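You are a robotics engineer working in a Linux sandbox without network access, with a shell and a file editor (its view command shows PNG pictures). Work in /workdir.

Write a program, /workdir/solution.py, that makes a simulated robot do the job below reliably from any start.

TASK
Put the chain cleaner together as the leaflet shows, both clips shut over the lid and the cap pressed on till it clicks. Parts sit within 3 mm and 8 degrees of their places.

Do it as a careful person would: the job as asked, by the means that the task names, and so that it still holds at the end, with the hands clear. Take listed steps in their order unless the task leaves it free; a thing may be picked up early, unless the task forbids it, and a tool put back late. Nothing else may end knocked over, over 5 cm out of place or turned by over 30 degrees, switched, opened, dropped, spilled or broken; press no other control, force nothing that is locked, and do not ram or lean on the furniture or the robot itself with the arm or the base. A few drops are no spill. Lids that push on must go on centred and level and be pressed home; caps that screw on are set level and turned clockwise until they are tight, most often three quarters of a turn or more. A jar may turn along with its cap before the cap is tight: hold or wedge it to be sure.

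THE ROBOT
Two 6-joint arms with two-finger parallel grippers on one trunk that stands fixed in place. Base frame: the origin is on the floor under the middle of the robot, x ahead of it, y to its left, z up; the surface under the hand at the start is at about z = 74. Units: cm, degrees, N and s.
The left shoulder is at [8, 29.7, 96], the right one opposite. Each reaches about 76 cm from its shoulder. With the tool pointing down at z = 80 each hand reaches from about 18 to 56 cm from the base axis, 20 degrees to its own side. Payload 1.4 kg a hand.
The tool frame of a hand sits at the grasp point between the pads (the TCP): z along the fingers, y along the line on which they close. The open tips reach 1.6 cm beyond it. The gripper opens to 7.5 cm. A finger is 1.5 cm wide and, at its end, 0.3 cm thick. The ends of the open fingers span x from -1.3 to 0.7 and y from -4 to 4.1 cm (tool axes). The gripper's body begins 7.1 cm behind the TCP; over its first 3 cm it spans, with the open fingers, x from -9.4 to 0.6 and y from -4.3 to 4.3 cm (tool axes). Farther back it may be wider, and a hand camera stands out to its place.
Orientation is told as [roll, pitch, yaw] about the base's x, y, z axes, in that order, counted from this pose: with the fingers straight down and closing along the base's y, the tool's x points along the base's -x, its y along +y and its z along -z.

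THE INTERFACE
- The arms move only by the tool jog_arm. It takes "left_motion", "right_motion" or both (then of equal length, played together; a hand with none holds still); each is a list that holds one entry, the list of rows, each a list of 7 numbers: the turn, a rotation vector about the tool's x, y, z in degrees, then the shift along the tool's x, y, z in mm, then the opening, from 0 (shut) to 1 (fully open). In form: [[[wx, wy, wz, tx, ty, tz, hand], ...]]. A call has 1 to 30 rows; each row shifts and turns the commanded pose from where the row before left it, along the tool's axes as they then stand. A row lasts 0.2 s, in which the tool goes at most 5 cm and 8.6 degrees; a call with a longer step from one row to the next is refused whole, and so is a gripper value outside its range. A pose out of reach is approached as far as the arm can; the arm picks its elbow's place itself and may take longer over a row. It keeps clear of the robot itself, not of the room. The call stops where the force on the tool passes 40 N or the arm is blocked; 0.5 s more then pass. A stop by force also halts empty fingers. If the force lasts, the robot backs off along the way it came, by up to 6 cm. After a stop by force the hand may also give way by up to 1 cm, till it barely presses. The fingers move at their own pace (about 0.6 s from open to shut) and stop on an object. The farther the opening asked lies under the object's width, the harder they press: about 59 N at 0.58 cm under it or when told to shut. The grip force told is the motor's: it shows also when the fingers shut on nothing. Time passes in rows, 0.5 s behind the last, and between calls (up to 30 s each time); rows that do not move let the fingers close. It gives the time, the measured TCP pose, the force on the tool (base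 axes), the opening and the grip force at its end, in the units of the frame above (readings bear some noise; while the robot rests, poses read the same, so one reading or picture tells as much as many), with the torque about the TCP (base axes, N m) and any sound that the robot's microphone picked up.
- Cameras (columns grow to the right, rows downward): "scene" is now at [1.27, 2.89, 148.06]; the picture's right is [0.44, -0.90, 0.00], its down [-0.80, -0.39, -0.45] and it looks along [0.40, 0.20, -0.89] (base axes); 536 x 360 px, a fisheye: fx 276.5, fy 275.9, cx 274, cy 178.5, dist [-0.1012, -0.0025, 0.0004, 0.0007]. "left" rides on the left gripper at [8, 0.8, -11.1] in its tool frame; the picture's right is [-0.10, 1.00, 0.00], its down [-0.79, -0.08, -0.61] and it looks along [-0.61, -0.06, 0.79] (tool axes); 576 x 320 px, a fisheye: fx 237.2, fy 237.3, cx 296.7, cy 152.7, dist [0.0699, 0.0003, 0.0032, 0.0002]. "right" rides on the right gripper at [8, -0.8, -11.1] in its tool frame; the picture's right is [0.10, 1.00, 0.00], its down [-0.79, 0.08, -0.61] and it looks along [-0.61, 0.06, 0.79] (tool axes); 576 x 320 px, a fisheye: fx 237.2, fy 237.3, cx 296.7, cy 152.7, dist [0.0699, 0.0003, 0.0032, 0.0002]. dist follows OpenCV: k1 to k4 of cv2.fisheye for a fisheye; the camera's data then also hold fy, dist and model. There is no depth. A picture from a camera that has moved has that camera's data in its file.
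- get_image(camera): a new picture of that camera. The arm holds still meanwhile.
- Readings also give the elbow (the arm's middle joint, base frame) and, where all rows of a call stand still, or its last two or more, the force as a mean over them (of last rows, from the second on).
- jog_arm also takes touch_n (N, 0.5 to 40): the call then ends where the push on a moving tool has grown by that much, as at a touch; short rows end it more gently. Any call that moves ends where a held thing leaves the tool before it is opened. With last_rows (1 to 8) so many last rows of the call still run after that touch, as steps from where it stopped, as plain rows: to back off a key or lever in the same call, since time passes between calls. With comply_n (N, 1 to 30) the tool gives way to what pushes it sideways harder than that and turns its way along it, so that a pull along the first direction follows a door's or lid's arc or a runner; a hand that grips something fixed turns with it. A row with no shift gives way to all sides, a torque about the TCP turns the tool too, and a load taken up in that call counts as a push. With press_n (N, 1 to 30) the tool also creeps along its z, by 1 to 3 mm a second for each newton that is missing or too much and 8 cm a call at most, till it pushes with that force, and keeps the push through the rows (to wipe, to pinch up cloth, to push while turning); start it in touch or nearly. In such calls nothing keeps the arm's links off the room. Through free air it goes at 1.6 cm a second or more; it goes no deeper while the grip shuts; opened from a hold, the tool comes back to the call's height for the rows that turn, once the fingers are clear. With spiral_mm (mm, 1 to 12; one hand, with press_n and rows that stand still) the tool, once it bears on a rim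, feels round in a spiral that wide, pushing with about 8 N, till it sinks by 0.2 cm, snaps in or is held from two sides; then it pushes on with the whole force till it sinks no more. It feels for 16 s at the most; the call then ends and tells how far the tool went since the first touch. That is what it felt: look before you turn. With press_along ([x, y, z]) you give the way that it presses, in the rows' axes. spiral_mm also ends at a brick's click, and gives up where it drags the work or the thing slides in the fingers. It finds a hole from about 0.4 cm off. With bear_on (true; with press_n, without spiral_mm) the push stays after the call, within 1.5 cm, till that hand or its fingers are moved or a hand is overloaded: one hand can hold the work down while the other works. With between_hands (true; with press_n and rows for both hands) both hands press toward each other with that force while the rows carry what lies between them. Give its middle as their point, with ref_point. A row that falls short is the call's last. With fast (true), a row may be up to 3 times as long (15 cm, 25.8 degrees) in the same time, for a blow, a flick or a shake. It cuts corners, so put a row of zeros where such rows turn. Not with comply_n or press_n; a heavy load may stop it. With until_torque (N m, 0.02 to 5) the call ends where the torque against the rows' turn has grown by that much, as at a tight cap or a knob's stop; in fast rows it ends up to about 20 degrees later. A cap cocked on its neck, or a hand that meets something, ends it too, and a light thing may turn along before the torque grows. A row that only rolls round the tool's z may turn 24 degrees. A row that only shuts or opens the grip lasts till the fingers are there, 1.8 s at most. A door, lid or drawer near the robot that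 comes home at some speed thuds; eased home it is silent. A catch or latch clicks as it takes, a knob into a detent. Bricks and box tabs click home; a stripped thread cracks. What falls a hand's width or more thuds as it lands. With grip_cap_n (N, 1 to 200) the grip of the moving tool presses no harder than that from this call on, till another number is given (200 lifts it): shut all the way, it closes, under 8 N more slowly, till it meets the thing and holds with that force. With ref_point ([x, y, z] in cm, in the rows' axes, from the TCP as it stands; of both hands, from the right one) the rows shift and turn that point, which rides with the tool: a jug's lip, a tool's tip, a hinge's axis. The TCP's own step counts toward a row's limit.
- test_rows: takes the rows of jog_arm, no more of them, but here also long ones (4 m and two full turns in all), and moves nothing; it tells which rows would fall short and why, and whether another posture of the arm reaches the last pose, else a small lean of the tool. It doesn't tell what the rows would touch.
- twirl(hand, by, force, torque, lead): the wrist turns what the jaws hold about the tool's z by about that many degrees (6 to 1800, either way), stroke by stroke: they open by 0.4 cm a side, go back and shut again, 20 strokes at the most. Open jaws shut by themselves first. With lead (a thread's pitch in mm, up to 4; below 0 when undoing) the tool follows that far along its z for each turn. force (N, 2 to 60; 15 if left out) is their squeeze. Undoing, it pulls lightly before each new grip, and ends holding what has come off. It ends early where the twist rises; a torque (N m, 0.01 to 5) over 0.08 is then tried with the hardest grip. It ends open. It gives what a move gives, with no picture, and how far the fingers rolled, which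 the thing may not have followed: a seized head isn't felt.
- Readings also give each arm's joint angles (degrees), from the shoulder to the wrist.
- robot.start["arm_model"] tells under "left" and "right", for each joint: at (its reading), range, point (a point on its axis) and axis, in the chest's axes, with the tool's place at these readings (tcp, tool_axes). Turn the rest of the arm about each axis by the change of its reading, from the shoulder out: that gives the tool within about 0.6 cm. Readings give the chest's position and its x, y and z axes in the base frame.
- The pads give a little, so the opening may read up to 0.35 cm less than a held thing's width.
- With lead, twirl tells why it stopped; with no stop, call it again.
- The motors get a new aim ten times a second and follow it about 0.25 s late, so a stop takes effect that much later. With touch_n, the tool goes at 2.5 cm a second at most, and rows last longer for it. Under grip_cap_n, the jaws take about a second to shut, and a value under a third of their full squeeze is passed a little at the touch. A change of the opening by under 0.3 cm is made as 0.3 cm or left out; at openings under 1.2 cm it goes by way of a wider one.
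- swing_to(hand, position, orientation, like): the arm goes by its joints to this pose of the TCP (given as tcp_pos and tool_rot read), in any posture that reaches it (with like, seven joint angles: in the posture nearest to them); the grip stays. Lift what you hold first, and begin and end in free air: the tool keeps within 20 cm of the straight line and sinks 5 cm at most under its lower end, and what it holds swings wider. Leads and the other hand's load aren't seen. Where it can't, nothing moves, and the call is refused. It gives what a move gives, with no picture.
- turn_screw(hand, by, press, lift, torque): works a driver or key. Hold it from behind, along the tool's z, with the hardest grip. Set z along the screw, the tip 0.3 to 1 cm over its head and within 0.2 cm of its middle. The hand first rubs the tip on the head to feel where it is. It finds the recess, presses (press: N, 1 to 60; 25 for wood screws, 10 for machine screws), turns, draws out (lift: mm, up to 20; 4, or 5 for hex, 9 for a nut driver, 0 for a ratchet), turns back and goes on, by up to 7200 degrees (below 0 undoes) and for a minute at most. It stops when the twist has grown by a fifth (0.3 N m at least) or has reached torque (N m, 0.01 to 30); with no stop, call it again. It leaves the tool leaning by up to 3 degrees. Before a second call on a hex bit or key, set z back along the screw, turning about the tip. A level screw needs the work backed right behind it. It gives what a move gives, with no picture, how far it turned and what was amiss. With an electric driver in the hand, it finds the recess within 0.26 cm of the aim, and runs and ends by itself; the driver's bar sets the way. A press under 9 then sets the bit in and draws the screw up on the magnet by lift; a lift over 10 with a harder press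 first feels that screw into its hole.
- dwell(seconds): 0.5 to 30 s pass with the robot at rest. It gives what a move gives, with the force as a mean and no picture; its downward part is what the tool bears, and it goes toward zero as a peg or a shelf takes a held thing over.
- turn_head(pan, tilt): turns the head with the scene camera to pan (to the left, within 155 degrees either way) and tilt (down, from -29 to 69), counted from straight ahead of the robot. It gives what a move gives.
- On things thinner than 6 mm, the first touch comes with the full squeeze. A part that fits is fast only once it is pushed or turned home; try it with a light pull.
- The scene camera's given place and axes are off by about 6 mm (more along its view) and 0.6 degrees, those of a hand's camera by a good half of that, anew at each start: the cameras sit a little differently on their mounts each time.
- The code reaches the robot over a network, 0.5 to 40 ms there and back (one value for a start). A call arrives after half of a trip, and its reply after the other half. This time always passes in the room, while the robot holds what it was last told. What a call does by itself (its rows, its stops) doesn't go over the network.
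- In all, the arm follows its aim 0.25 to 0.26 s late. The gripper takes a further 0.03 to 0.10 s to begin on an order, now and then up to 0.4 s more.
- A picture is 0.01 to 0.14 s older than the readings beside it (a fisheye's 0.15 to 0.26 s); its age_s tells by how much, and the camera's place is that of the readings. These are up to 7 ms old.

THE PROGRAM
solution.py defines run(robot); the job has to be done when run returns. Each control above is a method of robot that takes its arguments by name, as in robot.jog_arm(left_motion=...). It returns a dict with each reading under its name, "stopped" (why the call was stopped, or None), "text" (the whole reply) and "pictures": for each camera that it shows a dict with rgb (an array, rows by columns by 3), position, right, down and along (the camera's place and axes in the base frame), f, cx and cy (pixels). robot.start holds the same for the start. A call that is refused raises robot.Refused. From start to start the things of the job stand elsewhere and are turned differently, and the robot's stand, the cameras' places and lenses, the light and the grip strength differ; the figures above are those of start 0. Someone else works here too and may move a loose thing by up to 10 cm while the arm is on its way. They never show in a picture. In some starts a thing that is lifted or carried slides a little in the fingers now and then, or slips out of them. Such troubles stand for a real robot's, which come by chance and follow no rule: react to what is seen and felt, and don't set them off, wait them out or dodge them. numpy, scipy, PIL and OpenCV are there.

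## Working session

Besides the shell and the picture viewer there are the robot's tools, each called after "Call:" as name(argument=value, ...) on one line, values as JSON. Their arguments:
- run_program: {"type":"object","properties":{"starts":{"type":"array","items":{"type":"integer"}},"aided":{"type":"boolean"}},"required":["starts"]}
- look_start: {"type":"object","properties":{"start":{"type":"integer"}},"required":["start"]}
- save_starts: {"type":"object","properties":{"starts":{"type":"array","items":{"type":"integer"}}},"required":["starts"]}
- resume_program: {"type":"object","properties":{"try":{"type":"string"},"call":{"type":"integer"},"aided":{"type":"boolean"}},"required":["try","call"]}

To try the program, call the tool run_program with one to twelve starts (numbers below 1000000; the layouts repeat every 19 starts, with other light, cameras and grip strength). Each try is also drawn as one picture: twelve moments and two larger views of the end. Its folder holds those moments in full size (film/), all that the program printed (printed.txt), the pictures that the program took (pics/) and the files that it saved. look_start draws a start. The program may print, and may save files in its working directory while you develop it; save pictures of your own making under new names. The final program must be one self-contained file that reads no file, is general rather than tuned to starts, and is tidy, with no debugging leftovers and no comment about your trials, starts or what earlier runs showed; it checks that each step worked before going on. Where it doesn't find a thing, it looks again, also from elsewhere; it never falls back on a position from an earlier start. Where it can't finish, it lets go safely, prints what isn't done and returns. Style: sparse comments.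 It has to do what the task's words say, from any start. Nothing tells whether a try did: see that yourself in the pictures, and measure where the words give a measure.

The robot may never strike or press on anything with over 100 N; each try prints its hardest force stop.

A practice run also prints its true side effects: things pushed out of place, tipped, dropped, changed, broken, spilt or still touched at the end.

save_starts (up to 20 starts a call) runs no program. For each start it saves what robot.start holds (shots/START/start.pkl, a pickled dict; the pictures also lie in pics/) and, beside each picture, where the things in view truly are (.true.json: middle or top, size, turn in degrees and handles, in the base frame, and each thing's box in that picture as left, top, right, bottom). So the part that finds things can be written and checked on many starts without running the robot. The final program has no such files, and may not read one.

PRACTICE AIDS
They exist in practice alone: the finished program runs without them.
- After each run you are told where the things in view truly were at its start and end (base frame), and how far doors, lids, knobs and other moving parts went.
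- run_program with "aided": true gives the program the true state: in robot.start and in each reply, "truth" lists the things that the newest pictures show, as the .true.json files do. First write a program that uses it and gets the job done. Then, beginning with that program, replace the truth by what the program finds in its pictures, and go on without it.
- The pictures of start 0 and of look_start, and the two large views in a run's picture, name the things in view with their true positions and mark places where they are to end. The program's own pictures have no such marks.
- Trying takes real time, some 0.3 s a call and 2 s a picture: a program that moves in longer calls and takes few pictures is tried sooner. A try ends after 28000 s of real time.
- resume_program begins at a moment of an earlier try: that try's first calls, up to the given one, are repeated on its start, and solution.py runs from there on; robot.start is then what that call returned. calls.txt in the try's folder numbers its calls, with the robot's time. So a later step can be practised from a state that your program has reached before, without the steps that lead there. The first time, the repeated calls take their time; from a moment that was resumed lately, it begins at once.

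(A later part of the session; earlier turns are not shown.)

Call:
run_program(starts=[165,166,167,168,169,170,171,172,173,174,175,176])

```text
start 165: the program ran to its end; ended at 1053 s after 612 calls; force stops 0; side effects: none; picture: runs/057_start165/film.png
truly, at the start (base frame, cm): blue cleaner tub middle [44.1, 18.9, 76.4], turned 97.0 degrees; round magnet middle [62.0, 5.6, 75.1], turned -118.0 degrees; yellow sponge middle [46.1, -9.6, 76.7], turned 161.0 degrees; brush wheel middle [62.5, 38.3, 75.6], turned 162.0 degrees; paddle wheel middle [62.2, 21.3, 75.6], turned 86.0 degrees; brush wheel middle [45.8, -0.6, 75.6], turned -149.0 degrees; clear cleaner lid middle [55.1, -2.8, 75.8], turned 97.0 degrees; black handle middle [52.7, 28.0, 75.1], turned -4.0 degrees; orange filler cap middle [39.7, -1.0, 74.6], turned -141.0 degrees; seventeen tooth sprocket middle [28.3, -41.2, 77.7], turned -68.0 degrees; blue spacer middle [27.3, -50.7, 77.1], turned -90.0 degrees; fourteen tooth sprocket middle [38.5, -39.6, 77.7], turned -74.0 degrees; blue spacer middle [33.7, -50.7, 77.1], turned -90.0 degrees; nineteen tooth sprocket middle [28.5, -31.0, 77.7], turned -104.0 degrees; blue spacer middle [40.1, -50.7, 77.1], turned -90.0 degrees; fifteen tooth sprocket middle [39.1, -29.4, 77.7], turned -83.0 degrees
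truly, at the end (base frame, cm): blue cleaner tub middle [35.9, 18.1, 76.4], turned -20.0 degrees; round magnet middle [40.3, 14.2, 75.5], turned 142.0 degrees; yellow sponge middle [42.1, 17.1, 77.1], turned 160.0 degrees; brush wheel middle [31.6, 20.9, 78.1], turned 160.0 degrees; paddle wheel middle [35.3, 19.6, 78.1], turned -20.0 degrees; brush wheel middle [38.9, 18.2, 78.1], turned 160.0 degrees; clear cleaner lid middle [36.3, 19.2, 80.1], turned 160.0 degrees; black handle middle [30.0, 14.4, 75.3], turned -20.0 degrees; orange filler cap middle [36.3, 19.2, 81.8], turned -118.0 degrees; seventeen tooth sprocket middle [28.3, -41.2, 77.7], turned -68.0 degrees; blue spacer middle [27.3, -50.7, 77.1], turned -90.0 degrees; blue spacer middle [33.7, -50.7, 77.1], turned -90.0 degrees; nineteen tooth sprocket middle [28.5, -31.0, 77.7], turned -104.0 degrees; fourteen tooth sprocket middle [38.5, -39.6, 77.7], turned -74.0 degrees; blue spacer middle [40.1, -50.7, 77.1], turned -90.0 degrees; spacer board middle [33.7, -57.0, 75.7], turned -90.0 degrees
truly, parts that move: back orange clip turns from 0 (shut) to 80 (open) degrees: 80 at the start, -0 to 80.7 on the way, 0 at the end; front orange clip turns from 0 (shut) to 80 (open) degrees: 80 at the start, -0 to 80.9 on the way, 0 at the end

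start 166: the program ran to its end; ended at 1078 s after 700 calls; force stops 0; side effects: none; picture: runs/057_start166/film.png
truly, at the start (base frame, cm): blue cleaner tub middle [44.8, 26.8, 76.4], turned -179.0 degrees; round magnet middle [48.1, 13.3, 75.1], turned 70.0 degrees; yellow sponge middle [30.2, 20.7, 76.7], turned 32.0 degrees; brush wheel middle [35.1, 37.1, 75.6], turned 31.0 degrees; paddle wheel middle [52.4, 38.8, 75.6], turned 22.0 degrees; brush wheel middle [32.9, 49.8, 75.6], turned -43.0 degrees; clear cleaner lid middle [59.0, 8.3, 75.8], turned 72.0 degrees; black handle middle [55.1, 47.5, 75.1], turned -35.0 degrees; orange filler cap middle [45.0, 38.5, 74.6], turned -167.0 degrees; twenty-one tooth sprocket middle [23.9, -4.6, 77.7], turned -107.0 degrees; sixteen tooth sprocket middle [35.1, -4.4, 77.7], turned -119.0 degrees; thirteen tooth sprocket middle [44.5, -5.2, 77.7], turned -112.0 degrees; fifteen tooth sprocket middle [34.1, -14.4, 77.7], turned -83.0 degrees; nineteen tooth sprocket middle [23.5, -16.0, 77.7], turned -104.0 degrees; sprocket board middle [33.7, -15.0, 76.0], turned -90.0 degrees; back orange clip middle [44.0, 21.7, 77.6], turned to 80.0 degrees (shut 0.0, open 80.0)
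truly, at the end (base frame, cm): blue cleaner tub middle [36.9, 9.7, 76.4], turned -35.0 degrees; round magnet middle [40.3, 4.7, 75.5], turned -83.0 degrees; yellow sponge middle [42.5, 7.2, 77.1], turned -35.0 degrees; brush wheel middle [33.4, 13.4, 78.1], turned -35.0 degrees; paddle wheel middle [36.6, 11.3, 78.1], turned -35.0 degrees; brush wheel middle [39.8, 9.0, 78.1], turned -35.0 degrees; clear cleaner lid middle [37.6, 10.6, 80.0], turned 145.0 degrees; black handle middle [30.3, 7.5, 75.3], turned -35.0 degrees; orange filler cap middle [37.6, 10.6, 81.8], turned 148.0 degrees; blue spacer middle [22.3, -35.7, 77.1], turned -90.0 degrees; blue spacer middle [28.7, -35.7, 77.1], turned -90.0 degrees; spacer board middle [28.7, -42.0, 75.7], turned -90.0 degrees; blue spacer middle [35.1, -35.7, 77.1], turned -90.0 degrees; seventeen tooth sprocket middle [23.3, -26.2, 77.7], turned -68.0 degrees; fourteen tooth sprocket middle [33.5, -24.6, 77.7], turned -74.0 degrees; nineteen tooth sprocket middle [23.5, -16.0, 77.7], turned -104.0 degrees
truly, parts that move: back orange clip turns from 0 (shut) to 80 (open) degrees: 80 at the start, -0 to 81.1 on the way, 0.1 at the end; front orange clip turns from 0 (shut) to 80 (open) degrees: 80 at the start, -0 to 80.8 on the way, 0 at the end

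start 167: the program ran to its end; ended at 997 s after 599 calls; force stops 0; side effects: none; picture: runs/057_start167/film.png
truly, at the start (base frame, cm): blue cleaner tub middle [51.5, 7.7, 76.4], turned -18.0 degrees; round magnet middle [47.2, -9.9, 75.1], turned 123.0 degrees; yellow sponge middle [69.1, 13.1, 76.7], turned -115.0 degrees; brush wheel middle [69.6, 21.9, 75.6], turned 151.0 degrees; paddle wheel middle [49.6, -3.4, 75.6], turned -68.0 degrees; brush wheel middle [57.0, 27.7, 75.6], turned -49.0 degrees; clear cleaner lid middle [67.9, -9.3, 75.8], turned -78.0 degrees; black handle middle [43.2, 32.3, 75.1], turned 11.0 degrees; orange filler cap middle [65.2, 7.6, 74.6], turned 138.0 degrees; twenty-one tooth sprocket middle [33.9, -24.6, 77.7], turned -107.0 degrees; sixteen tooth sprocket middle [45.1, -24.4, 77.7], turned -119.0 degrees; nineteen tooth sprocket middle [33.5, -36.0, 77.7], turned -104.0 degrees; fifteen tooth sprocket middle [44.1, -34.4, 77.7], turned -83.0 degrees; front orange clip middle [51.4, 4.7, 77.6], turned to 80.0 degrees (shut 0.0, open 80.0); thirteen tooth sprocket middle [54.5, -25.2, 77.7], turned -112.0 degrees; sprocket board middle [43.7, -35.0, 76.0], turned -90.0 degrees
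truly, at the end (base frame, cm): blue cleaner tub middle [37.2, 17.1, 76.4], turned -22.0 degrees; round magnet middle [41.5, 13.1, 75.5], turned 71.0 degrees; yellow sponge middle [43.2, 15.9, 77.1], turned -22.0 degrees; brush wheel middle [32.9, 19.9, 78.1], turned 158.0 degrees; paddle wheel middle [36.6, 18.5, 78.1], turned -22.0 degrees; brush wheel middle [40.2, 17.1, 78.1], turned -22.0 degrees; clear cleaner lid middle [37.6, 18.1, 80.0], turned -21.0 degrees; black handle middle [31.2, 13.4, 75.3], turned -22.0 degrees; orange filler cap middle [37.6, 18.1, 81.8], turned 152.0 degrees; seventeen tooth sprocket middle [33.3, -46.2, 77.7], turned -68.0 degrees; nineteen tooth sprocket middle [33.5, -36.0, 77.7], turned -104.0 degrees; blue spacer middle [32.3, -55.7, 77.1], turned -90.0 degrees; blue spacer middle [38.7, -55.7, 77.1], turned -90.0 degrees; fourteen tooth sprocket middle [43.5, -44.6, 77.7], turned -74.0 degrees; twenty-one tooth sprocket middle [33.9, -24.6, 77.7], turned -107.0 degrees; fifteen tooth sprocket middle [44.1, -34.4, 77.7], turned -83.0 degrees
truly, parts that move: front orange clip turns from 0 (shut) to 80 (open) degrees: 80 at the start, -0 to 80.8 on the way, 0 at the end; back orange clip turns from 0 (shut) to 80 (open) degrees: 80 at the start, -0 to 80.6 on the way, 0 at the end

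start 168: the program ran to its end; ended at 913 s after 580 calls; force stops 0; side effects: none; picture: runs/057_start168/film.png
truly, at the start (base frame, cm): blue cleaner tub middle [42.1, 6.2, 76.4], turned -102.0 degrees; round magnet middle [32.7, 23.8, 75.1], turned -80.0 degrees; yellow sponge middle [57.6, -8.2, 76.7], turned 118.0 degrees; brush wheel middle [45.6, 24.0, 75.6], turned -51.0 degrees; paddle wheel middle [57.8, 25.4, 75.6], turned -37.0 degrees; brush wheel middle [55.8, 4.0, 75.6], turned -48.0 degrees; clear cleaner lid middle [71.1, 8.8, 75.8], turned 129.0 degrees; black handle middle [36.9, 32.6, 75.1], turned 1.0 degrees; orange filler cap middle [50.4, 17.1, 74.6], turned 80.0 degrees; front orange clip middle [39.1, 5.9, 77.6], turned to 80.0 degrees (shut 0.0, open 80.0); back orange clip middle [46.9, 4.3, 77.6], turned to 80.0 degrees (shut 0.0, open 80.0); scrap tray middle [25.7, 41.0, 75.1], turned -45.0 degrees; twenty-one tooth sprocket middle [55.5, -21.7, 77.7], turned -62.0 degrees; new seal middle [17.1, 44.7, 74.5], turned -45.0 degrees; sixteen tooth sprocket middle [63.3, -13.6, 77.7], turned -74.0 degrees; worn seal middle [22.8, 50.3, 74.5], turned -45.0 degrees
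truly, at the end (base frame, cm): blue cleaner tub middle [36.2, 10.3, 76.4], turned -33.0 degrees; round magnet middle [39.7, 5.5, 75.5], turned 171.0 degrees; yellow sponge middle [42.1, 7.9, 77.1], turned 147.0 degrees; brush wheel middle [32.7, 14.0, 78.1], turned -33.0 degrees; paddle wheel middle [35.9, 11.8, 78.1], turned 147.0 degrees; brush wheel middle [39.2, 9.7, 78.1], turned -34.0 degrees; clear cleaner lid middle [36.9, 11.3, 80.0], turned 147.0 degrees; black handle middle [29.7, 7.9, 75.3], turned -33.0 degrees; orange filler cap middle [36.9, 11.3, 81.8], turned 60.0 degrees; scrap tray middle [25.7, 41.0, 75.1], turned -45.0 degrees; worn seal middle [22.8, 50.3, 74.5], turned -45.0 degrees; leaflet middle [29.7, 72.9, 87.3], turned -45.0 degrees; back orange clip middle [39.0, 13.1, 78.7], turned to 0.0 degrees (shut 0.0, open 80.0)
truly, parts that move: front orange clip turns from 0 (shut) to 80 (open) degrees: 80 at the start, -0 to 80.7 on the way, 0 at the end; back orange clip turns from 0 (shut) to 80 (open) degrees: 80 at the start, -0 to 80.7 on the way, 0 at the end

start 169: the program ran to its end; ended at 1027 s after 633 calls; force stops 0; side effects: none; picture: runs/057_start169/film.png
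truly, at the start (base frame, cm): blue cleaner tub middle [41.2, 14.0, 76.4], turned 7.0 degrees; round magnet middle [49.7, 2.4, 75.1], turned 75.0 degrees; yellow sponge middle [56.7, -11.2, 76.7], turned 18.0 degrees; brush wheel middle [40.9, 25.7, 75.6], turned 146.0 degrees; paddle wheel middle [52.0, 22.2, 75.6], turned -4.0 degrees; brush wheel middle [48.5, 36.3, 75.6], turned -94.0 degrees; clear cleaner lid middle [33.2, 1.4, 75.8], turned 12.0 degrees; black handle middle [27.3, 34.5, 75.1], turned 19.0 degrees; orange filler cap middle [57.8, 16.2, 74.6], turned -121.0 degrees; twenty-one tooth sprocket middle [23.9, -14.6, 77.7], turned -107.0 degrees; sixteen tooth sprocket middle [35.1, -14.4, 77.7], turned -119.0 degrees; back orange clip middle [41.5, 19.2, 77.6], turned to 80.0 degrees (shut 0.0, open 80.0); front orange clip middle [42.4, 11.3, 77.6], turned to 80.0 degrees (shut 0.0, open 80.0); thirteen tooth sprocket middle [44.5, -15.2, 77.7], turned -112.0 degrees; fifteen tooth sprocket middle [34.1, -24.4, 77.7], turned -83.0 degrees; nineteen tooth sprocket middle [23.5, -26.0, 77.7], turned -104.0 degrees
truly, at the end (base frame, cm): blue cleaner tub middle [38.9, 17.6, 76.4], turned -28.0 degrees; round magnet middle [42.7, 13.2, 75.5], turned -104.0 degrees; yellow sponge middle [44.9, 15.8, 77.1], turned -28.0 degrees; brush wheel middle [41.8, 17.3, 78.1], turned 152.0 degrees; paddle wheel middle [38.4, 19.2, 78.1], turned -28.0 degrees; brush wheel middle [35.0, 20.9, 78.1], turned 152.0 degrees; clear cleaner lid middle [39.4, 18.6, 80.0], turned -28.0 degrees; black handle middle [32.6, 14.7, 75.3], turned -28.0 degrees; orange filler cap middle [39.4, 18.6, 81.8], turned -130.0 degrees; blue spacer middle [22.3, -45.7, 77.1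], turned -90.0 degrees; seventeen tooth sprocket middle [23.3, -36.2, 77.7], turned -68.0 degrees; blue spacer middle [28.7, -45.7, 77.1], turned -90.0 degrees; blue spacer middle [35.1, -45.7, 77.1], turned -90.0 degrees; spacer board middle [28.7, -52.0, 75.7], turned -90.0 degrees; fourteen tooth sprocket middle [33.5, -34.6, 77.7], turned -74.0 degrees; nineteen tooth sprocket middle [23.5, -26.0, 77.7], turned -104.0 degrees
truly, parts that move: back orange clip turns from 0 (shut) to 80 (open) degrees: 80 at the start, -0 to 80.9 on the way, 0 at the end; front orange clip turns from 0 (shut) to 80 (open) degrees: 80 at the start, -0 to 81.3 on the way, 0 at the end

start 170: the program ran to its end; ended at 1067 s after 651 calls; force stops 0; side effects: none; picture: runs/057_start170/film.png
truly, at the start (base frame, cm): blue cleaner tub middle [43.2, 18.4, 76.4], turned -160.0 degrees; round magnet middle [48.6, 4.7, 75.1], turned -113.0 degrees; yellow sponge middle [65.0, 24.3, 76.7], turned 115.0 degrees; brush wheel middle [61.1, 42.9, 75.6], turned 20.0 degrees; paddle wheel middle [59.2, 26.8, 75.6], turned 13.0 degrees; brush wheel middle [36.4, 43.0, 75.6], turned -60.0 degrees; clear cleaner lid middle [60.3, 1.8, 75.8], turned -72.0 degrees; black handle middle [51.0, 31.9, 75.1], turned -64.0 degrees; orange filler cap middle [55.2, 19.7, 74.6], turned -163.0 degrees; twenty-one tooth sprocket middle [28.9, -9.6, 77.7], turned -107.0 degrees; front orange clip middle [41.4, 20.9, 77.6], turned to 80.0 degrees (shut 0.0, open 80.0); sixteen tooth sprocket middle [40.1, -9.4, 77.7], turned -119.0 degrees; nineteen tooth sprocket middle [28.5, -21.0, 77.7], turned -104.0 degrees; back orange clip middle [44.1, 13.4, 77.6], turned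 to 80.0 degrees (shut 0.0, open 80.0); fifteen tooth sprocket middle [39.1, -19.4, 77.7], turned -83.0 degrees; sprocket board middle [38.7, -20.0, 76.0], turned -90.0 degrees
truly, at the end (base frame, cm): blue cleaner tub middle [34.4, 18.0, 76.4], turned -21.0 degrees; round magnet middle [38.8, 14.0, 75.5], turned 73.0 degrees; yellow sponge middle [40.6, 16.8, 77.1], turned -22.0 degrees; brush wheel middle [37.4, 18.0, 78.1], turned -21.0 degrees; paddle wheel middle [33.8, 19.4, 78.1], turned -21.0 degrees; brush wheel middle [30.2, 20.8, 78.1], turned -21.0 degrees; clear cleaner lid middle [34.8, 19.0, 80.0], turned -21.0 degrees; black handle middle [28.4, 14.3, 75.3], turned -21.0 degrees; orange filler cap middle [34.8, 19.0, 81.8], turned 103.0 degrees; blue spacer middle [27.3, -40.7, 77.1], turned -90.0 degrees; blue spacer middle [33.7, -40.7, 77.1], turned -90.0 degrees; seventeen tooth sprocket middle [28.3, -31.2, 77.7], turned -68.0 degrees; spacer board middle [33.7, -47.0, 75.7], turned -90.0 degrees; blue spacer middle [40.1, -40.7, 77.1], turned -90.0 degrees; fourteen tooth sprocket middle [38.5, -29.6, 77.7], turned -74.0 degrees; nineteen tooth sprocket middle [28.5, -21.0, 77.7], turned -104.0 degrees
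truly, parts that move: front orange clip turns from 0 (shut) to 80 (open) degrees: 80 at the start, -0 to 81.1 on the way, 0 at the end; back orange clip turns from 0 (shut) to 80 (open) degrees: 80 at the start, -0 to 81 on the way, 0 at the end

start 171: the program ran to its end; ended at 970 s after 596 calls; force stops 0; side effects: none; picture: runs/057_start171/film.png
truly, at the start (base frame, cm): blue cleaner tub middle [35.6, 14.5, 76.4], turned 1.0 degrees; round magnet middle [36.9, -6.6, 75.1], turned 162.0 degrees; yellow sponge middle [43.8, 22.3, 76.7], turned 58.0 degrees; brush wheel middle [55.5, 6.9, 75.6], turned 132.0 degrees; paddle wheel middle [41.3, 5.8, 75.6], turned -117.0 degrees; brush wheel middle [50.1, 13.8, 75.6], turned -174.0 degrees; clear cleaner lid middle [47.4, -9.5, 75.8], turned -118.0 degrees; black handle middle [34.4, 28.0, 75.1], turned 6.0 degrees; orange filler cap middle [35.3, 8.2, 74.6], turned -102.0 degrees; back orange clip middle [36.4, 19.6, 77.6], turned to 80.0 degrees (shut 0.0, open 80.0); front orange clip middle [36.5, 11.6, 77.6], turned to 80.0 degrees (shut 0.0, open 80.0); twenty-one tooth sprocket middle [23.9, -24.6, 77.7], turned -107.0 degrees; sixteen tooth sprocket middle [35.1, -24.4, 77.7], turned -119.0 degrees; scrap tray middle [47.2, 40.8, 75.1], turned -90.0 degrees; thirteen tooth sprocket middle [44.5, -25.2, 77.7], turned -112.0 degrees; new seal middle [43.7, 49.5, 74.5], turned -90.0 degrees
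truly, at the end (base frame, cm): blue cleaner tub middle [35.7, 18.2, 76.4], turned -22.0 degrees; round magnet middle [40.1, 14.2, 75.5], turned 20.0 degrees; yellow sponge middle [41.7, 17.1, 77.1], turned -21.0 degrees; brush wheel middle [38.7, 18.2, 78.1], turned 158.0 degrees; paddle wheel middle [35.1, 19.7, 78.1], turned -21.0 degrees; brush wheel middle [31.5, 21.2, 78.1], turned 158.0 degrees; clear cleaner lid middle [36.1, 19.3, 80.0], turned 158.0 degrees; black handle middle [29.7, 14.6, 75.3], turned -22.0 degrees; orange filler cap middle [36.1, 19.3, 81.8], turned -95.0 degrees; seventeen tooth sprocket middle [23.3, -46.2, 77.7], turned -68.0 degrees; nineteen tooth sprocket middle [23.5, -36.0, 77.7], turned -104.0 degrees; blue spacer middle [22.3, -55.7, 77.1], turned -90.0 degrees; fourteen tooth sprocket middle [33.5, -44.6, 77.7], turned -74.0 degrees; blue spacer middle [28.7, -55.7, 77.1], turned -90.0 degrees; fifteen tooth sprocket middle [34.1, -34.4, 77.7], turned -83.0 degrees; blue spacer middle [35.1, -55.7, 77.1], turned -90.0 degrees
truly, parts that move: back orange clip turns from 0 (shut) to 80 (open) degrees: 80 at the start, -0 to 80.7 on the way, 0 at the end; front orange clip turns from 0 (shut) to 80 (open) degrees: 80 at the start, -0 to 80.8 on the way, 0 at the end

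start 172: the program ran to its end; ended at 1057 s after 716 calls; force stops 0; side effects: none; picture: runs/057_start172/film.png
truly, at the start (base frame, cm): blue cleaner tub middle [41.3, 4.5, 76.4], turned -72.0 degrees; round magnet middle [47.4, 11.3, 75.1], turned -45.0 degrees; yellow sponge middle [76.6, 20.2, 76.7], turned 49.0 degrees; brush wheel middle [38.8, 41.4, 75.6], turned 32.0 degrees; paddle wheel middle [47.9, 18.5, 75.6], turned 114.0 degrees; brush wheel middle [40.5, 27.7, 75.6], turned -17.0 degrees; clear cleaner lid middle [60.0, 9.4, 75.8], turned -47.0 degrees; black handle middle [22.6, 27.0, 75.1], turned 180.0 degrees; orange filler cap middle [46.8, -8.4, 74.6], turned -160.0 degrees; front orange clip middle [38.8, 2.8, 77.6], turned to 80.0 degrees (shut 0.0, open 80.0); back orange clip middle [46.4, 5.3, 77.6], turned to 80.0 degrees (shut 0.0, open 80.0); scrap tray middle [25.7, 41.0, 75.1], turned -45.0 degrees; twenty-one tooth sprocket middle [55.5, -21.7, 77.7], turned -62.0 degrees; new seal middle [17.1, 44.7, 74.5], turned -45.0 degrees; sixteen tooth sprocket middle [63.3, -13.6, 77.7], turned -74.0 degrees; worn seal middle [22.8, 50.4, 74.5], turned -45.0 degrees
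truly, at the end (base frame, cm): blue cleaner tub middle [34.8, 18.3, 76.4], turned -21.0 degrees; round magnet middle [39.2, 14.4, 75.5], turned -70.0 degrees; yellow sponge middle [40.9, 17.3, 77.1], turned -21.0 degrees; brush wheel middle [37.8, 18.4, 78.1], turned -21.0 degrees; paddle wheel middle [34.2, 19.8, 78.1], turned 159.0 degrees; brush wheel middle [30.5, 21.1, 78.1], turned -21.0 degrees; clear cleaner lid middle [35.2, 19.4, 80.0], turned -21.0 degrees; black handle middle [28.9, 14.6, 75.3], turned -21.0 degrees; orange filler cap middle [35.2, 19.4, 81.8], turned -107.0 degrees; scrap tray middle [25.7, 41.0, 75.1], turned -45.0 degrees; worn seal middle [22.8, 50.4, 74.5], turned -45.0 degrees; leaflet middle [29.7, 72.9, 87.3], turned -45.0 degrees; back orange clip middle [36.9, 21.6, 78.7], turned to 0.0 degrees (shut 0.0, open 80.0); front orange clip middle [35.0, 16.5, 78.7], turned to 0.0 degrees (shut 0.0, open 80.0)
truly, parts that move: front orange clip turns from 0 (shut) to 80 (open) degrees: 80 at the start, -0 to 80.7 on the way, 0 at the end; back orange clip turns from 0 (shut) to 80 (open) degrees: 80 at the start, -0 to 80.6 on the way, 0 at the end

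start 173: the program ran to its end; ended at 1276 s after 771 calls; force stops 0; side effects: none; picture: runs/057_start173/film.png
truly, at the start (base frame, cm): blue cleaner tub middle [47.9, 12.6, 76.4], turned -102.0 degrees; round magnet middle [46.9, -7.2, 75.1], turned -11.0 degrees; yellow sponge middle [51.0, -11.8, 76.7], turned 169.0 degrees; brush wheel middle [46.9, 25.2, 75.6], turned -42.0 degrees; paddle wheel middle [64.5, 31.4, 75.6], turned 179.0 degrees; brush wheel middle [58.2, 14.2, 75.6], turned 90.0 degrees; clear cleaner lid middle [57.3, -7.0, 75.8], turned -89.0 degrees; black handle middle [60.3, 5.3, 75.1], turned 98.0 degrees; orange filler cap middle [63.6, 0.4, 74.6], turned -71.0 degrees; twenty-one tooth sprocket middle [28.9, -19.6, 77.7], turned -107.0 degrees; sixteen tooth sprocket middle [40.1, -19.4, 77.7], turned -119.0 degrees; fifteen tooth sprocket middle [39.1, -29.4, 77.7], turned -83.0 degrees; nineteen tooth sprocket middle [28.5, -31.0, 77.7], turned -104.0 degrees; thirteen tooth sprocket middle [49.5, -20.2, 77.7], turned -112.0 degrees; sprocket board middle [38.7, -30.0, 76.0], turned -90.0 degrees; twelve tooth sprocket middle [48.7, -29.8, 77.7], turned -121.0 degrees
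truly, at the end (base frame, cm): blue cleaner tub middle [34.6, 16.6, 76.4], turned -22.0 degrees; round magnet middle [38.9, 12.5, 75.5], turned -110.0 degrees; yellow sponge middle [40.6, 15.4, 77.1], turned 158.0 degrees; brush wheel middle [30.4, 19.5, 78.1], turned -22.0 degrees; paddle wheel middle [34.0, 18.1, 78.1], turned 158.0 degrees; brush wheel middle [37.6, 16.6, 78.1], turned -22.0 degrees; clear cleaner lid middle [35.1, 17.6, 80.0], turned -22.0 degrees; black handle middle [28.6, 13.0, 75.3], turned -22.0 degrees; orange filler cap middle [35.1, 17.6, 81.8], turned -89.0 degrees; seventeen tooth sprocket middle [28.3, -41.2, 77.7], turned -68.0 degrees; blue spacer middle [27.3, -50.7, 77.1], turned -90.0 degrees; nineteen tooth sprocket middle [28.5, -31.0, 77.7], turned -104.0 degrees; blue spacer middle [33.7, -50.7, 77.1], turned -90.0 degrees; fourteen tooth sprocket middle [38.5, -39.6, 77.7], turned -74.0 degrees; blue spacer middle [40.1, -50.7, 77.1], turned -90.0 degrees; spacer board middle [33.7, -57.0, 75.7], turned -90.0 degrees
truly, parts that move: front orange clip turns from 0 (shut) to 80 (open) degrees: 80 at the start, -0 to 81.3 on the way, 0 at the end; back orange clip turns from 0 (shut) to 80 (open) degrees: 80 at the start, -0 to 81.2 on the way, 0 at the end

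start 174: the program ran to its end; ended at 984 s after 588 calls; force stops 0; side effects: none; picture: runs/057_start174/film.png
truly, at the start (base frame, cm): blue cleaner tub middle [37.5, 17.3, 76.4], turned -92.0 degrees; round magnet middle [65.5, -9.4, 75.1], turned 43.0 degrees; yellow sponge middle [56.6, 7.1, 76.7], turned -147.0 degrees; brush wheel middle [53.7, 14.4, 75.6], turned -8.0 degrees; paddle wheel middle [63.4, 23.5, 75.6], turned -155.0 degrees; brush wheel middle [45.9, 9.5, 75.6], turned 25.0 degrees; clear cleaner lid middle [57.1, -5.8, 75.8], turned -109.0 degrees; black handle middle [54.7, 27.0, 75.1], turned -160.0 degrees; orange filler cap middle [28.0, 2.1, 74.6], turned -135.0 degrees; front orange clip middle [34.6, 16.5, 77.6], turned to 80.0 degrees (shut 0.0, open 80.0); back orange clip middle [42.6, 16.3, 77.6], turned to 80.0 degrees (shut 0.0, open 80.0); twenty-one tooth sprocket middle [28.9, -19.6, 77.7], turned -107.0 degrees; sixteen tooth sprocket middle [40.1, -19.4, 77.7], turned -119.0 degrees; nineteen tooth sprocket middle [28.5, -31.0, 77.7], turned -104.0 degrees; fifteen tooth sprocket middle [39.1, -29.4, 77.7], turned -83.0 degrees; thirteen tooth sprocket middle [49.5, -20.2, 77.7], turned -112.0 degrees
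truly, at the end (base frame, cm): blue cleaner tub middle [35.0, 18.7, 76.4], turned -19.0 degrees; round magnet middle [39.5, 15.0, 75.5], turned 8.0 degrees; yellow sponge middle [41.1, 18.0, 77.1], turned 161.0 degrees; brush wheel middle [30.7, 21.3, 78.1], turned -18.0 degrees; paddle wheel middle [34.3, 20.2, 78.1], turned 161.0 degrees; brush wheel middle [38.0, 18.9, 78.1], turned -19.0 degrees; clear cleaner lid middle [35.4, 19.8, 80.0], turned 162.0 degrees; black handle middle [29.2, 14.8, 75.3], turned -19.0 degrees; orange filler cap middle [35.4, 19.8, 81.8], turned -109.0 degrees; seventeen tooth sprocket middle [28.3, -41.2, 77.7], turned -68.0 degrees; blue spacer middle [27.3, -50.7, 77.1], turned -90.0 degrees; nineteen tooth sprocket middle [28.5, -31.0, 77.7], turned -104.0 degrees; blue spacer middle [33.7, -50.7, 77.1], turned -90.0 degrees; fourteen tooth sprocket middle [38.5, -39.6, 77.7], turned -74.0 degrees; blue spacer middle [40.1, -50.7, 77.1], turned -90.0 degrees; spacer board middle [33.7, -57.0, 75.7], turned -90.0 degrees
truly, parts that move: front orange clip turns from 0 (shut) to 80 (open) degrees: 80 at the start, -0 to 80.7 on the way, 0 at the end; back orange clip turns from 0 (shut) to 80 (open) degrees: 80 at the start, 0 to 80.6 on the way, 0 at the end

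start 175: the program ran to its end; ended at 988 s after 597 calls; force stops 0; side effects: none; picture: runs/057_start175/film.png
truly, at the start (base frame, cm): blue cleaner tub middle [55.2, 32.0, 76.4], turned -112.0 degrees; round magnet middle [43.4, 17.2, 75.1], turned -96.0 degrees; yellow sponge middle [38.6, 14.2, 76.7], turned 91.0 degrees; paddle wheel middle [51.4, 11.8, 75.6], turned -33.0 degrees; brush wheel middle [37.2, 39.5, 75.6], turned 131.0 degrees; clear cleaner lid middle [60.8, 10.0, 75.8], turned 80.0 degrees; black handle middle [41.0, 32.0, 75.1], turned 94.0 degrees; orange filler cap middle [62.7, -5.1, 74.6], turned 130.0 degrees; twenty-one tooth sprocket middle [28.9, -9.6, 77.7], turned -107.0 degrees; sixteen tooth sprocket middle [40.1, -9.4, 77.7], turned -119.0 degrees; nineteen tooth sprocket middle [28.5, -21.0, 77.7], turned -104.0 degrees; fifteen tooth sprocket middle [39.1, -19.4, 77.7], turned -83.0 degrees; sprocket board middle [38.7, -20.0, 76.0], turned -90.0 degrees; thirteen tooth sprocket middle [49.5, -10.2, 77.7], turned -112.0 degrees; front orange clip middle [52.2, 32.2, 77.6], turned to 80.0 degrees (shut 0.0, open 80.0); seventeen tooth sprocket middle [28.3, -31.2, 77.7], turned -68.0 degrees
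truly, at the end (base frame, cm): blue cleaner tub middle [36.7, 10.3, 76.4], turned -33.0 degrees; round magnet middle [40.1, 5.5, 75.5], turned 127.0 degrees; yellow sponge middle [42.5, 8.0, 77.1], turned 147.0 degrees; brush wheel middle [39.7, 9.7, 78.1], turned -33.0 degrees; paddle wheel middle [36.4, 11.9, 78.1], turned -33.0 degrees; brush wheel middle [33.2, 14.0, 78.1], turned 147.0 degrees; clear cleaner lid middle [37.3, 11.2, 80.0], turned 147.0 degrees; black handle middle [30.1, 7.9, 75.3], turned -33.0 degrees; orange filler cap middle [37.3, 11.2, 81.8], turned 85.0 degrees; blue spacer middle [27.3, -40.7, 77.1], turned -90.0 degrees; blue spacer middle [33.7, -40.7, 77.1], turned -90.0 degrees; seventeen tooth sprocket middle [28.3, -31.2, 77.7], turned -68.0 degrees; spacer board middle [33.7, -47.0, 75.7], turned -90.0 degrees; blue spacer middle [40.1, -40.7, 77.1], turned -90.0 degrees; fourteen tooth sprocket middle [38.5, -29.6, 77.7], turned -74.0 degrees; nineteen tooth sprocket middle [28.5, -21.0, 77.7], turned -104.0 degrees
truly, parts that move: front orange clip turns from 0 (shut) to 80 (open) degrees: 80 at the start, -0 to 80.7 on the way, 0 at the end; back orange clip turns from 0 (shut) to 80 (open) degrees: 80 at the start, -0 to 80.7 on the way, 0 at the end

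start 176: the program ran to its end; ended at 1014 s after 616 calls; force stops 0; side effects: none; picture: runs/057_start176/film.png
truly, at the start (base frame, cm): blue cleaner tub middle [53.1, 7.5, 76.4], turned 166.0 degrees; round magnet middle [58.9, -11.2, 75.1], turned -148.0 degrees; yellow sponge middle [55.9, -2.5, 76.7], turned 148.0 degrees; brush wheel middle [45.5, -2.8, 75.6], turned -119.0 degrees; paddle wheel middle [39.8, 3.9, 75.6], turned -178.0 degrees; brush wheel middle [39.0, 20.8, 75.6], turned 178.0 degrees; clear cleaner lid middle [31.1, -9.4, 75.8], turned 53.0 degrees; black handle middle [48.7, 22.4, 75.1], turned -30.0 degrees; orange filler cap middle [40.9, 12.6, 74.6], turned -45.0 degrees; sixteen tooth sprocket middle [35.1, -24.4, 77.7], turned -119.0 degrees; twenty-one tooth sprocket middle [23.9, -24.6, 77.7], turned -107.0 degrees; thirteen tooth sprocket middle [44.5, -25.2, 77.7], turned -112.0 degrees; front orange clip middle [52.9, 10.5, 77.6], turned to 80.0 degrees (shut 0.0, open 80.0); back orange clip middle [51.0, 2.7, 77.6], turned to 80.0 degrees (shut 0.0, open 80.0); fifteen tooth sprocket middle [34.1, -34.4, 77.7], turned -83.0 degrees; scrap tray middle [47.2, 40.8, 75.1], turned -90.0 degrees
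truly, at the end (base frame, cm): blue cleaner tub middle [36.7, 22.5, 76.4], turned -13.0 degrees; round magnet middle [41.5, 19.1, 75.5], turned 123.0 degrees; yellow sponge middle [43.0, 22.2, 77.1], turned 167.0 degrees; brush wheel middle [32.1, 24.7, 78.1], turned 167.0 degrees; paddle wheel middle [35.9, 23.8, 78.1], turned 167.0 degrees; brush wheel middle [39.7, 23.0, 78.1], turned 167.0 degrees; clear cleaner lid middle [37.0, 23.6, 80.0], turned 167.0 degrees; black handle middle [31.3, 18.0, 75.3], turned -13.0 degrees; orange filler cap middle [37.0, 23.6, 81.8], turned -30.0 degrees; seventeen tooth sprocket middle [23.3, -46.2, 77.7], turned -68.0 degrees; nineteen tooth sprocket middle [23.5, -36.0, 77.7], turned -104.0 degrees; blue spacer middle [22.3, -55.7, 77.1], turned -90.0 degrees; fourteen tooth sprocket middle [33.5, -44.6, 77.7], turned -74.0 degrees; blue spacer middle [28.7, -55.7, 77.1], turned -90.0 degrees; fifteen tooth sprocket middle [34.1, -34.4, 77.7], turned -83.0 degrees; blue spacer middle [35.1, -55.7, 77.1], turned -90.0 degrees
truly, parts that move: front orange clip turns from 0 (shut) to 80 (open) degrees: 80 at the start, -0 to 80.9 on the way, 0 at the end; back orange clip turns from 0 (shut) to 80 (open) degrees: 80 at the start, -0 to 80.8 on the way, 0 at the end
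```

```bash
cd /workdir && cat > tmp/chk057.py <<'E'
import numpy as np
# tub, magnet, sponge, wheels x3, lid, handle, cap: x y z yaw, from the reply
D={
165:"35.9 18.1 76.4 -20;40.3 14.2 75.5 0;42.1 17.1 77.1 160;31.6 20.9 78.1 160;35.3 19.6 78.1 -20;38.9 18.2 78.1 160;36.3 19.2 80.1 160;30.0 14.4 75.3 -20;36.3 19.2 81.8 0",
166:"36.9 9.7 76.4 -35;40.3 4.7 75.5 0;42.5 7.2 77.1 -35;33.4 13.4 78.1 -35;36.6 11.3 78.1 -35;39.8 9.0 78.1 -35;37.6 10.6 80.0 145;30.3 7.5 75.3 -35;37.6 10.6 81.8 0",
167:"37.2 17.1 76.4 -22;41.5 13.1 75.5 0;43.2 15.9 77.1 -22;32.9 19.9 78.1 158;36.6 18.5 78.1 -22;40.2 17.1 78.1 -22;37.6 18.1 80.0 -21;31.2 13.4 75.3 -22;37.6 18.1 81.8 0",
168:"36.2 10.3 76.4 -33;39.7 5.5 75.5 0;42.1 7.9 77.1 147;32.7 14.0 78.1 -33;35.9 11.8 78.1 147;39.2 9.7 78.1 -34;36.9 11.3 80.0 147;29.7 7.9 75.3 -33;36.9 11.3 81.8 0",
169:"38.9 17.6 76.4 -28;42.7 13.2 75.5 0;44.9 15.8 77.1 -28;35.0 20.9 78.1 152;38.4 19.2 78.1 -28;41.8 17.3 78.1 152;39.4 18.6 80.0 -28;32.6 14.7 75.3 -28;39.4 18.6 81.8 0",
170:"34.4 18.0 76.4 -21;38.8 14.0 75.5 0;40.6 16.8 77.1 -22;30.2 20.8 78.1 -21;33.8 19.4 78.1 -21;37.4 18.0 78.1 -21;34.8 19.0 80.0 -21;28.4 14.3 75.3 -21;34.8 19.0 81.8 0",
171:"35.7 18.2 76.4 -22;40.1 14.2 75.5 0;41.7 17.1 77.1 -21;31.5 21.2 78.1 158;35.1 19.7 78.1 -21;38.7 18.2 78.1 158;36.1 19.3 80.0 158;29.7 14.6 75.3 -22;36.1 19.3 81.8 0",
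172:"34.8 18.3 76.4 -21;39.2 14.4 75.5 0;40.9 17.3 77.1 -21;30.5 21.1 78.1 -21;34.2 19.8 78.1 159;37.8 18.4 78.1 -21;35.2 19.4 80.0 -21;28.9 14.6 75.3 -21;35.2 19.4 81.8 0",
173:"34.6 16.6 76.4 -22;38.9 12.5 75.5 0;40.6 15.4 77.1 158;30.4 19.5 78.1 -22;34.0 18.1 78.1 158;37.6 16.6 78.1 -22;35.1 17.6 80.0 -22;28.6 13.0 75.3 -22;35.1 17.6 81.8 0",
174:"35.0 18.7 76.4 -19;39.5 15.0 75.5 0;41.1 18.0 77.1 161;30.7 21.3 78.1 -18;34.3 20.2 78.1 161;38.0 18.9 78.1 -19;35.4 19.8 80.0 162;29.2 14.8 75.3 -19;35.4 19.8 81.8 0",
175:"36.7 10.3 76.4 -33;40.1 5.5 75.5 0;42.5 8.0 77.1 147;33.2 14.0 78.1 147;36.4 11.9 78.1 -33;39.7 9.7 78.1 -33;37.3 11.2 80.0 147;30.1 7.9 75.3 -33;37.3 11.2 81.8 0",
176:"36.7 22.5 76.4 -13;41.5 19.1 75.5 0;43.0 22.2 77.1 167;32.1 24.7 78.1 167;35.9 23.8 78.1 167;39.7 23.0 78.1 167;37.0 23.6 80.0 167;31.3 18.0 75.3 -13;37.0 23.6 81.8 0"}
names="magnet sponge brush paddle brush lid handle cap".split()
seat=np.array([[5.5,-3.27,75.45],[6.11,0,77.05],[-5,0,78.1],[-1.1,0,78.1],[2.8,0,78.1],[0,0,80.08],[-4.2,-6.72,75.33],[0,0,81.85]])
for s,t in D.items():
    a=np.array([[float(v) for v in r.split()] for r in t.split(';')])
    y=np.radians(a[0,3]);R=np.array([[np.cos(y),-np.sin(y)],[np.sin(y),np.cos(y)]])
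    loc=np.c_[(a[1:,:2]-a[0,:2])@R+(0,-1.115),a[1:,2]]
    e=np.linalg.norm(loc-seat,axis=1)*10
    ang=np.abs((a[2:8,3]-a[0,3]+90)%180-90)
    print(s,'worst %.1f mm (%s), worst turn %d deg'%(e.max(),names[e.argmax()],ang.max()))
E
python3 tmp/chk057.py; ls runs/057_start165; for s in $(seq 165 176); do echo "$s printed: $(wc -c < runs/057_start$s/printed.txt)"; done; head -5 runs/057_start173/calls.txt | cut -c1-250; grep -il 'thud\|left tool\|stopped' runs/057_start*/calls.txt; cmp solution.py final_057.py && echo same
```

```text
165 worst 1.4 mm (handle), worst turn 0 deg
166 worst 1.6 mm (magnet), worst turn 0 deg
167 worst 1.3 mm (brush), worst turn 1 deg
168 worst 1.8 mm (sponge), worst turn 1 deg
169 worst 1.3 mm (sponge), worst turn 0 deg
170 worst 1.2 mm (sponge), worst turn 1 deg
171 worst 1.8 mm (sponge), worst turn 1 deg
172 worst 1.6 mm (sponge), worst turn 0 deg
173 worst 1.2 mm (lid), worst turn 0 deg
174 worst 2.4 mm (sponge), worst turn 1 deg
175 worst 1.3 mm (sponge), worst turn 0 deg
176 worst 1.1 mm (magnet), worst turn 0 deg
calls.txt
film
film.png
pics
printed.txt
solution.py
165 printed: 0
166 printed: 0
167 printed: 0
168 printed: 0
169 printed: 0
170 printed: 0
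171 printed: 0
172 printed: 0
173 printed: 0
174 printed: 0
175 printed: 0
176 printed: 0
1 4.6 s jog_arm
2 9.3 s jog_arm
3 10.5 s turn_head
4 11.5 s dwell
5 11.5 s get_image
same
```

View /workdir/runs/057_start173/film.png

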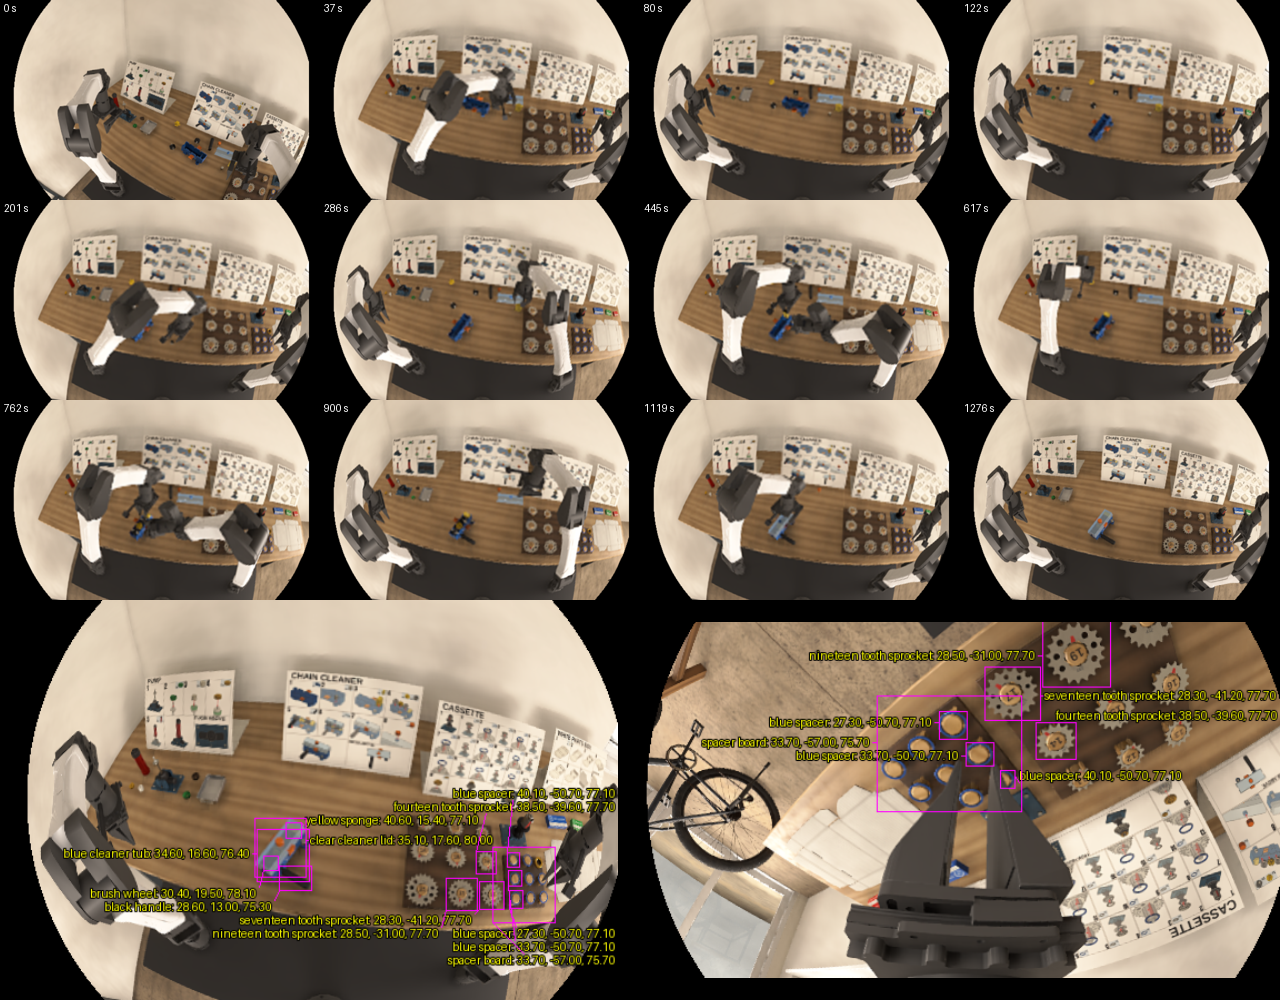

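```bash
cd /workdir && for s in $(seq 165 176); do echo "$s: $(grep swing_to runs/057_start$s/calls.txt | tr '\n' ';')"; done; ls runs/057_start172/pics | head -8; cat raw.py
```

```text
165: 605 1036.9 s swing_to;606 1037.7 s swing_to;
166: 693 1065.7 s swing_to;694 1066.4 s swing_to;
167: 592 981.1 s swing_to;593 981.9 s swing_to;
168: 558 897.5 s swing_to;559 898.3 s swing_to;
169: 610 1011.7 s swing_to;611 1012.4 s swing_to;
170: 644 1051.2 s swing_to;645 1052.0 s swing_to;
171: 590 955.6 s swing_to;591 956.3 s swing_to;
172: 673 1039.9 s swing_to;674 1040.6 s swing_to;
173: 67 135.2 s swing_to;68 136.0 s swing_to;765 1260.7 s swing_to;766 1261.5 s swing_to;
174: 403 665.4 s swing_to;404 666.1 s swing_to;581 968.4 s swing_to;582 969.1 s swing_to;
175: 591 973.0 s swing_to;592 973.8 s swing_to;
176: 610 1000.3 s swing_to;611 1001.0 s swing_to;
000_left.json
000_left.png
000_right.json
000_right.png
000_scene.json
000_scene.png
007_scene.json
007_scene.png
from off import *
# raw.py run start scale calls... : whole pictures
run,n,sc=sys.argv[1],int(sys.argv[2]),float(sys.argv[3]); want=list(map(int,sys.argv[4:])); ims=[]
for e in load(run,n):
    if e[0]=='pic' and e[5] in want:
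        im=cv2.resize((255*(e[2]['rgb'][...,::-1]/255.)**0.8).astype(np.uint8),(int(576*sc),int(320*sc)),interpolation=cv2.INTER_CUBIC)
        if e[1]!='scene': im=cv2.rotate(im,cv2.ROTATE_180)
        im=np.ascontiguousarray(im); cv2.putText(im,f'{e[5]} {e[1]}',(2,12),0,.45,(0,0,255),1); ims.append(im)
k=max(1,int(1400/ims[0].shape[1]))
while len(ims)%k and len(ims)>k: ims.append(ims[0]*0)
cv2.imwrite('tmp/s.png',np.vstack([np.hstack(ims[i:i+k]) for i in range(0,len(ims),k)]))
```

```bash
cd /workdir && sed -n 55,85p runs/057_start173/calls.txt | tr '\n' ';'; echo; sed -n 388,420p runs/057_start174/calls.txt | tr '\n' ';'; echo; python3 - <<'E'
import cv2,glob,os,numpy as np
rows=[]
for s,c in ((173,67),(174,403)):
    fs=sorted(glob.glob(f'runs/057_start{s}/pics/*.png'))
    print(s,len(fs),[os.path.basename(f) for f in fs if abs(int(os.path.basename(f).split('_')[0])-c)<25], os.path.basename(fs[-1]))
E
```

```text
55 110.0 s jog_arm;56 111.7 s jog_arm;57 113.2 s jog_arm;58 116.0 s jog_arm;59 116.0 s get_image;60 116.8 s test_rows;61 121.6 s jog_arm;62 125.7 s test_rows;63 125.8 s test_rows;64 132.3 s jog_arm;65 134.3 s jog_arm;66 134.3 s get_image;67 135.2 s swing_to;68 136.0 s swing_to;69 138.7 s jog_arm;70 139.4 s test_rows;71 146.0 s jog_arm;72 147.3 s jog_arm;73 152.0 s test_rows;74 152.0 s test_rows;75 158.3 s jog_arm;76 158.4 s get_image;77 160.7 s jog_arm;78 160.7 s get_image;79 162.9 s jog_arm;80 162.9 s get_image;81 164.8 s jog_arm;82 166.5 s jog_arm;83 169.3 s jog_arm;84 169.3 s get_image;85 171.7 s jog_arm;
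388 631.8 s test_rows;389 631.8 s test_rows;390 638.4 s jog_arm;391 640.5 s jog_arm;392 640.6 s test_rows;393 647.1 s jog_arm;394 648.0 s jog_arm;395 651.9 s test_rows;396 652.0 s test_rows;397 652.1 s test_rows;398 658.7 s jog_arm;399 662.2 s jog_arm;400 662.2 s get_image;401 664.4 s jog_arm;402 664.4 s get_image;403 665.4 s swing_to;404 666.1 s swing_to;405 668.8 s jog_arm;406 669.1 s test_rows;407 669.2 s test_rows;408 669.3 s test_rows;409 675.8 s jog_arm;410 679.1 s jog_arm;411 684.1 s test_rows;412 684.1 s test_rows;413 684.2 s test_rows;414 690.7 s jog_arm;415 691.9 s jog_arm;416 691.9 s get_image;417 694.1 s jog_arm;418 694.1 s get_image;419 695.9 s jog_arm;420 697.6 s jog_arm;
173 278 ['044_left.png', '052_left.png', '054_left.png', '058_left.png', '061_left.png', '063_left.png', '066_left.png', '072_left.png', '081_right.png'] 812_right.png
174 222 ['381_left.png', '383_left.png', '385_left.png', '388_left.png', '390_left.png', '393_left.png', '398_right.png', '399_left.png', '400_right.png', '402_left.png', '403_right.png', '406_left.png', '407_right.png', '414_left.png', '415_right.png', '417_left.png', '418_right.png', '420_left.png', '421_right.png', '423_left.png', '424_right.png', '427_left.png'] 622_right.png
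```

```bash
cd /workdir && python3 - <<'E'
import cv2,glob,os,numpy as np
rows=[]
for s,c in ((173,67),(174,403)):
    fs=[f for f in sorted(glob.glob(f'runs/057_start{s}/pics/*.png')) if not os.path.basename(f).startswith('000')]
    gi=[l.split() for l in open(f'runs/057_start{s}/calls.txt') if 'get_image' in l]
    print(s,len(fs),len(gi))
    k=max(i for i,g in enumerate(gi) if int(g[0])<c)
    ims=[]
    for i in range(k-1,k+3):
        im=cv2.rotate(cv2.resize(cv2.imread(fs[i]),(576,320)),cv2.ROTATE_180)
        cv2.putText(im,f'start {s} call {gi[i][0]} {gi[i][1]}s {os.path.basename(fs[i])}',(4,16),0,.55,(0,0,255),2); ims.append(im)
    rows+=[np.hstack(ims[:2]),np.hstack(ims[2:])]
cv2.imwrite('tmp/s.png',np.vstack(rows))
E
```

```text
173 275 275
174 219 219
```

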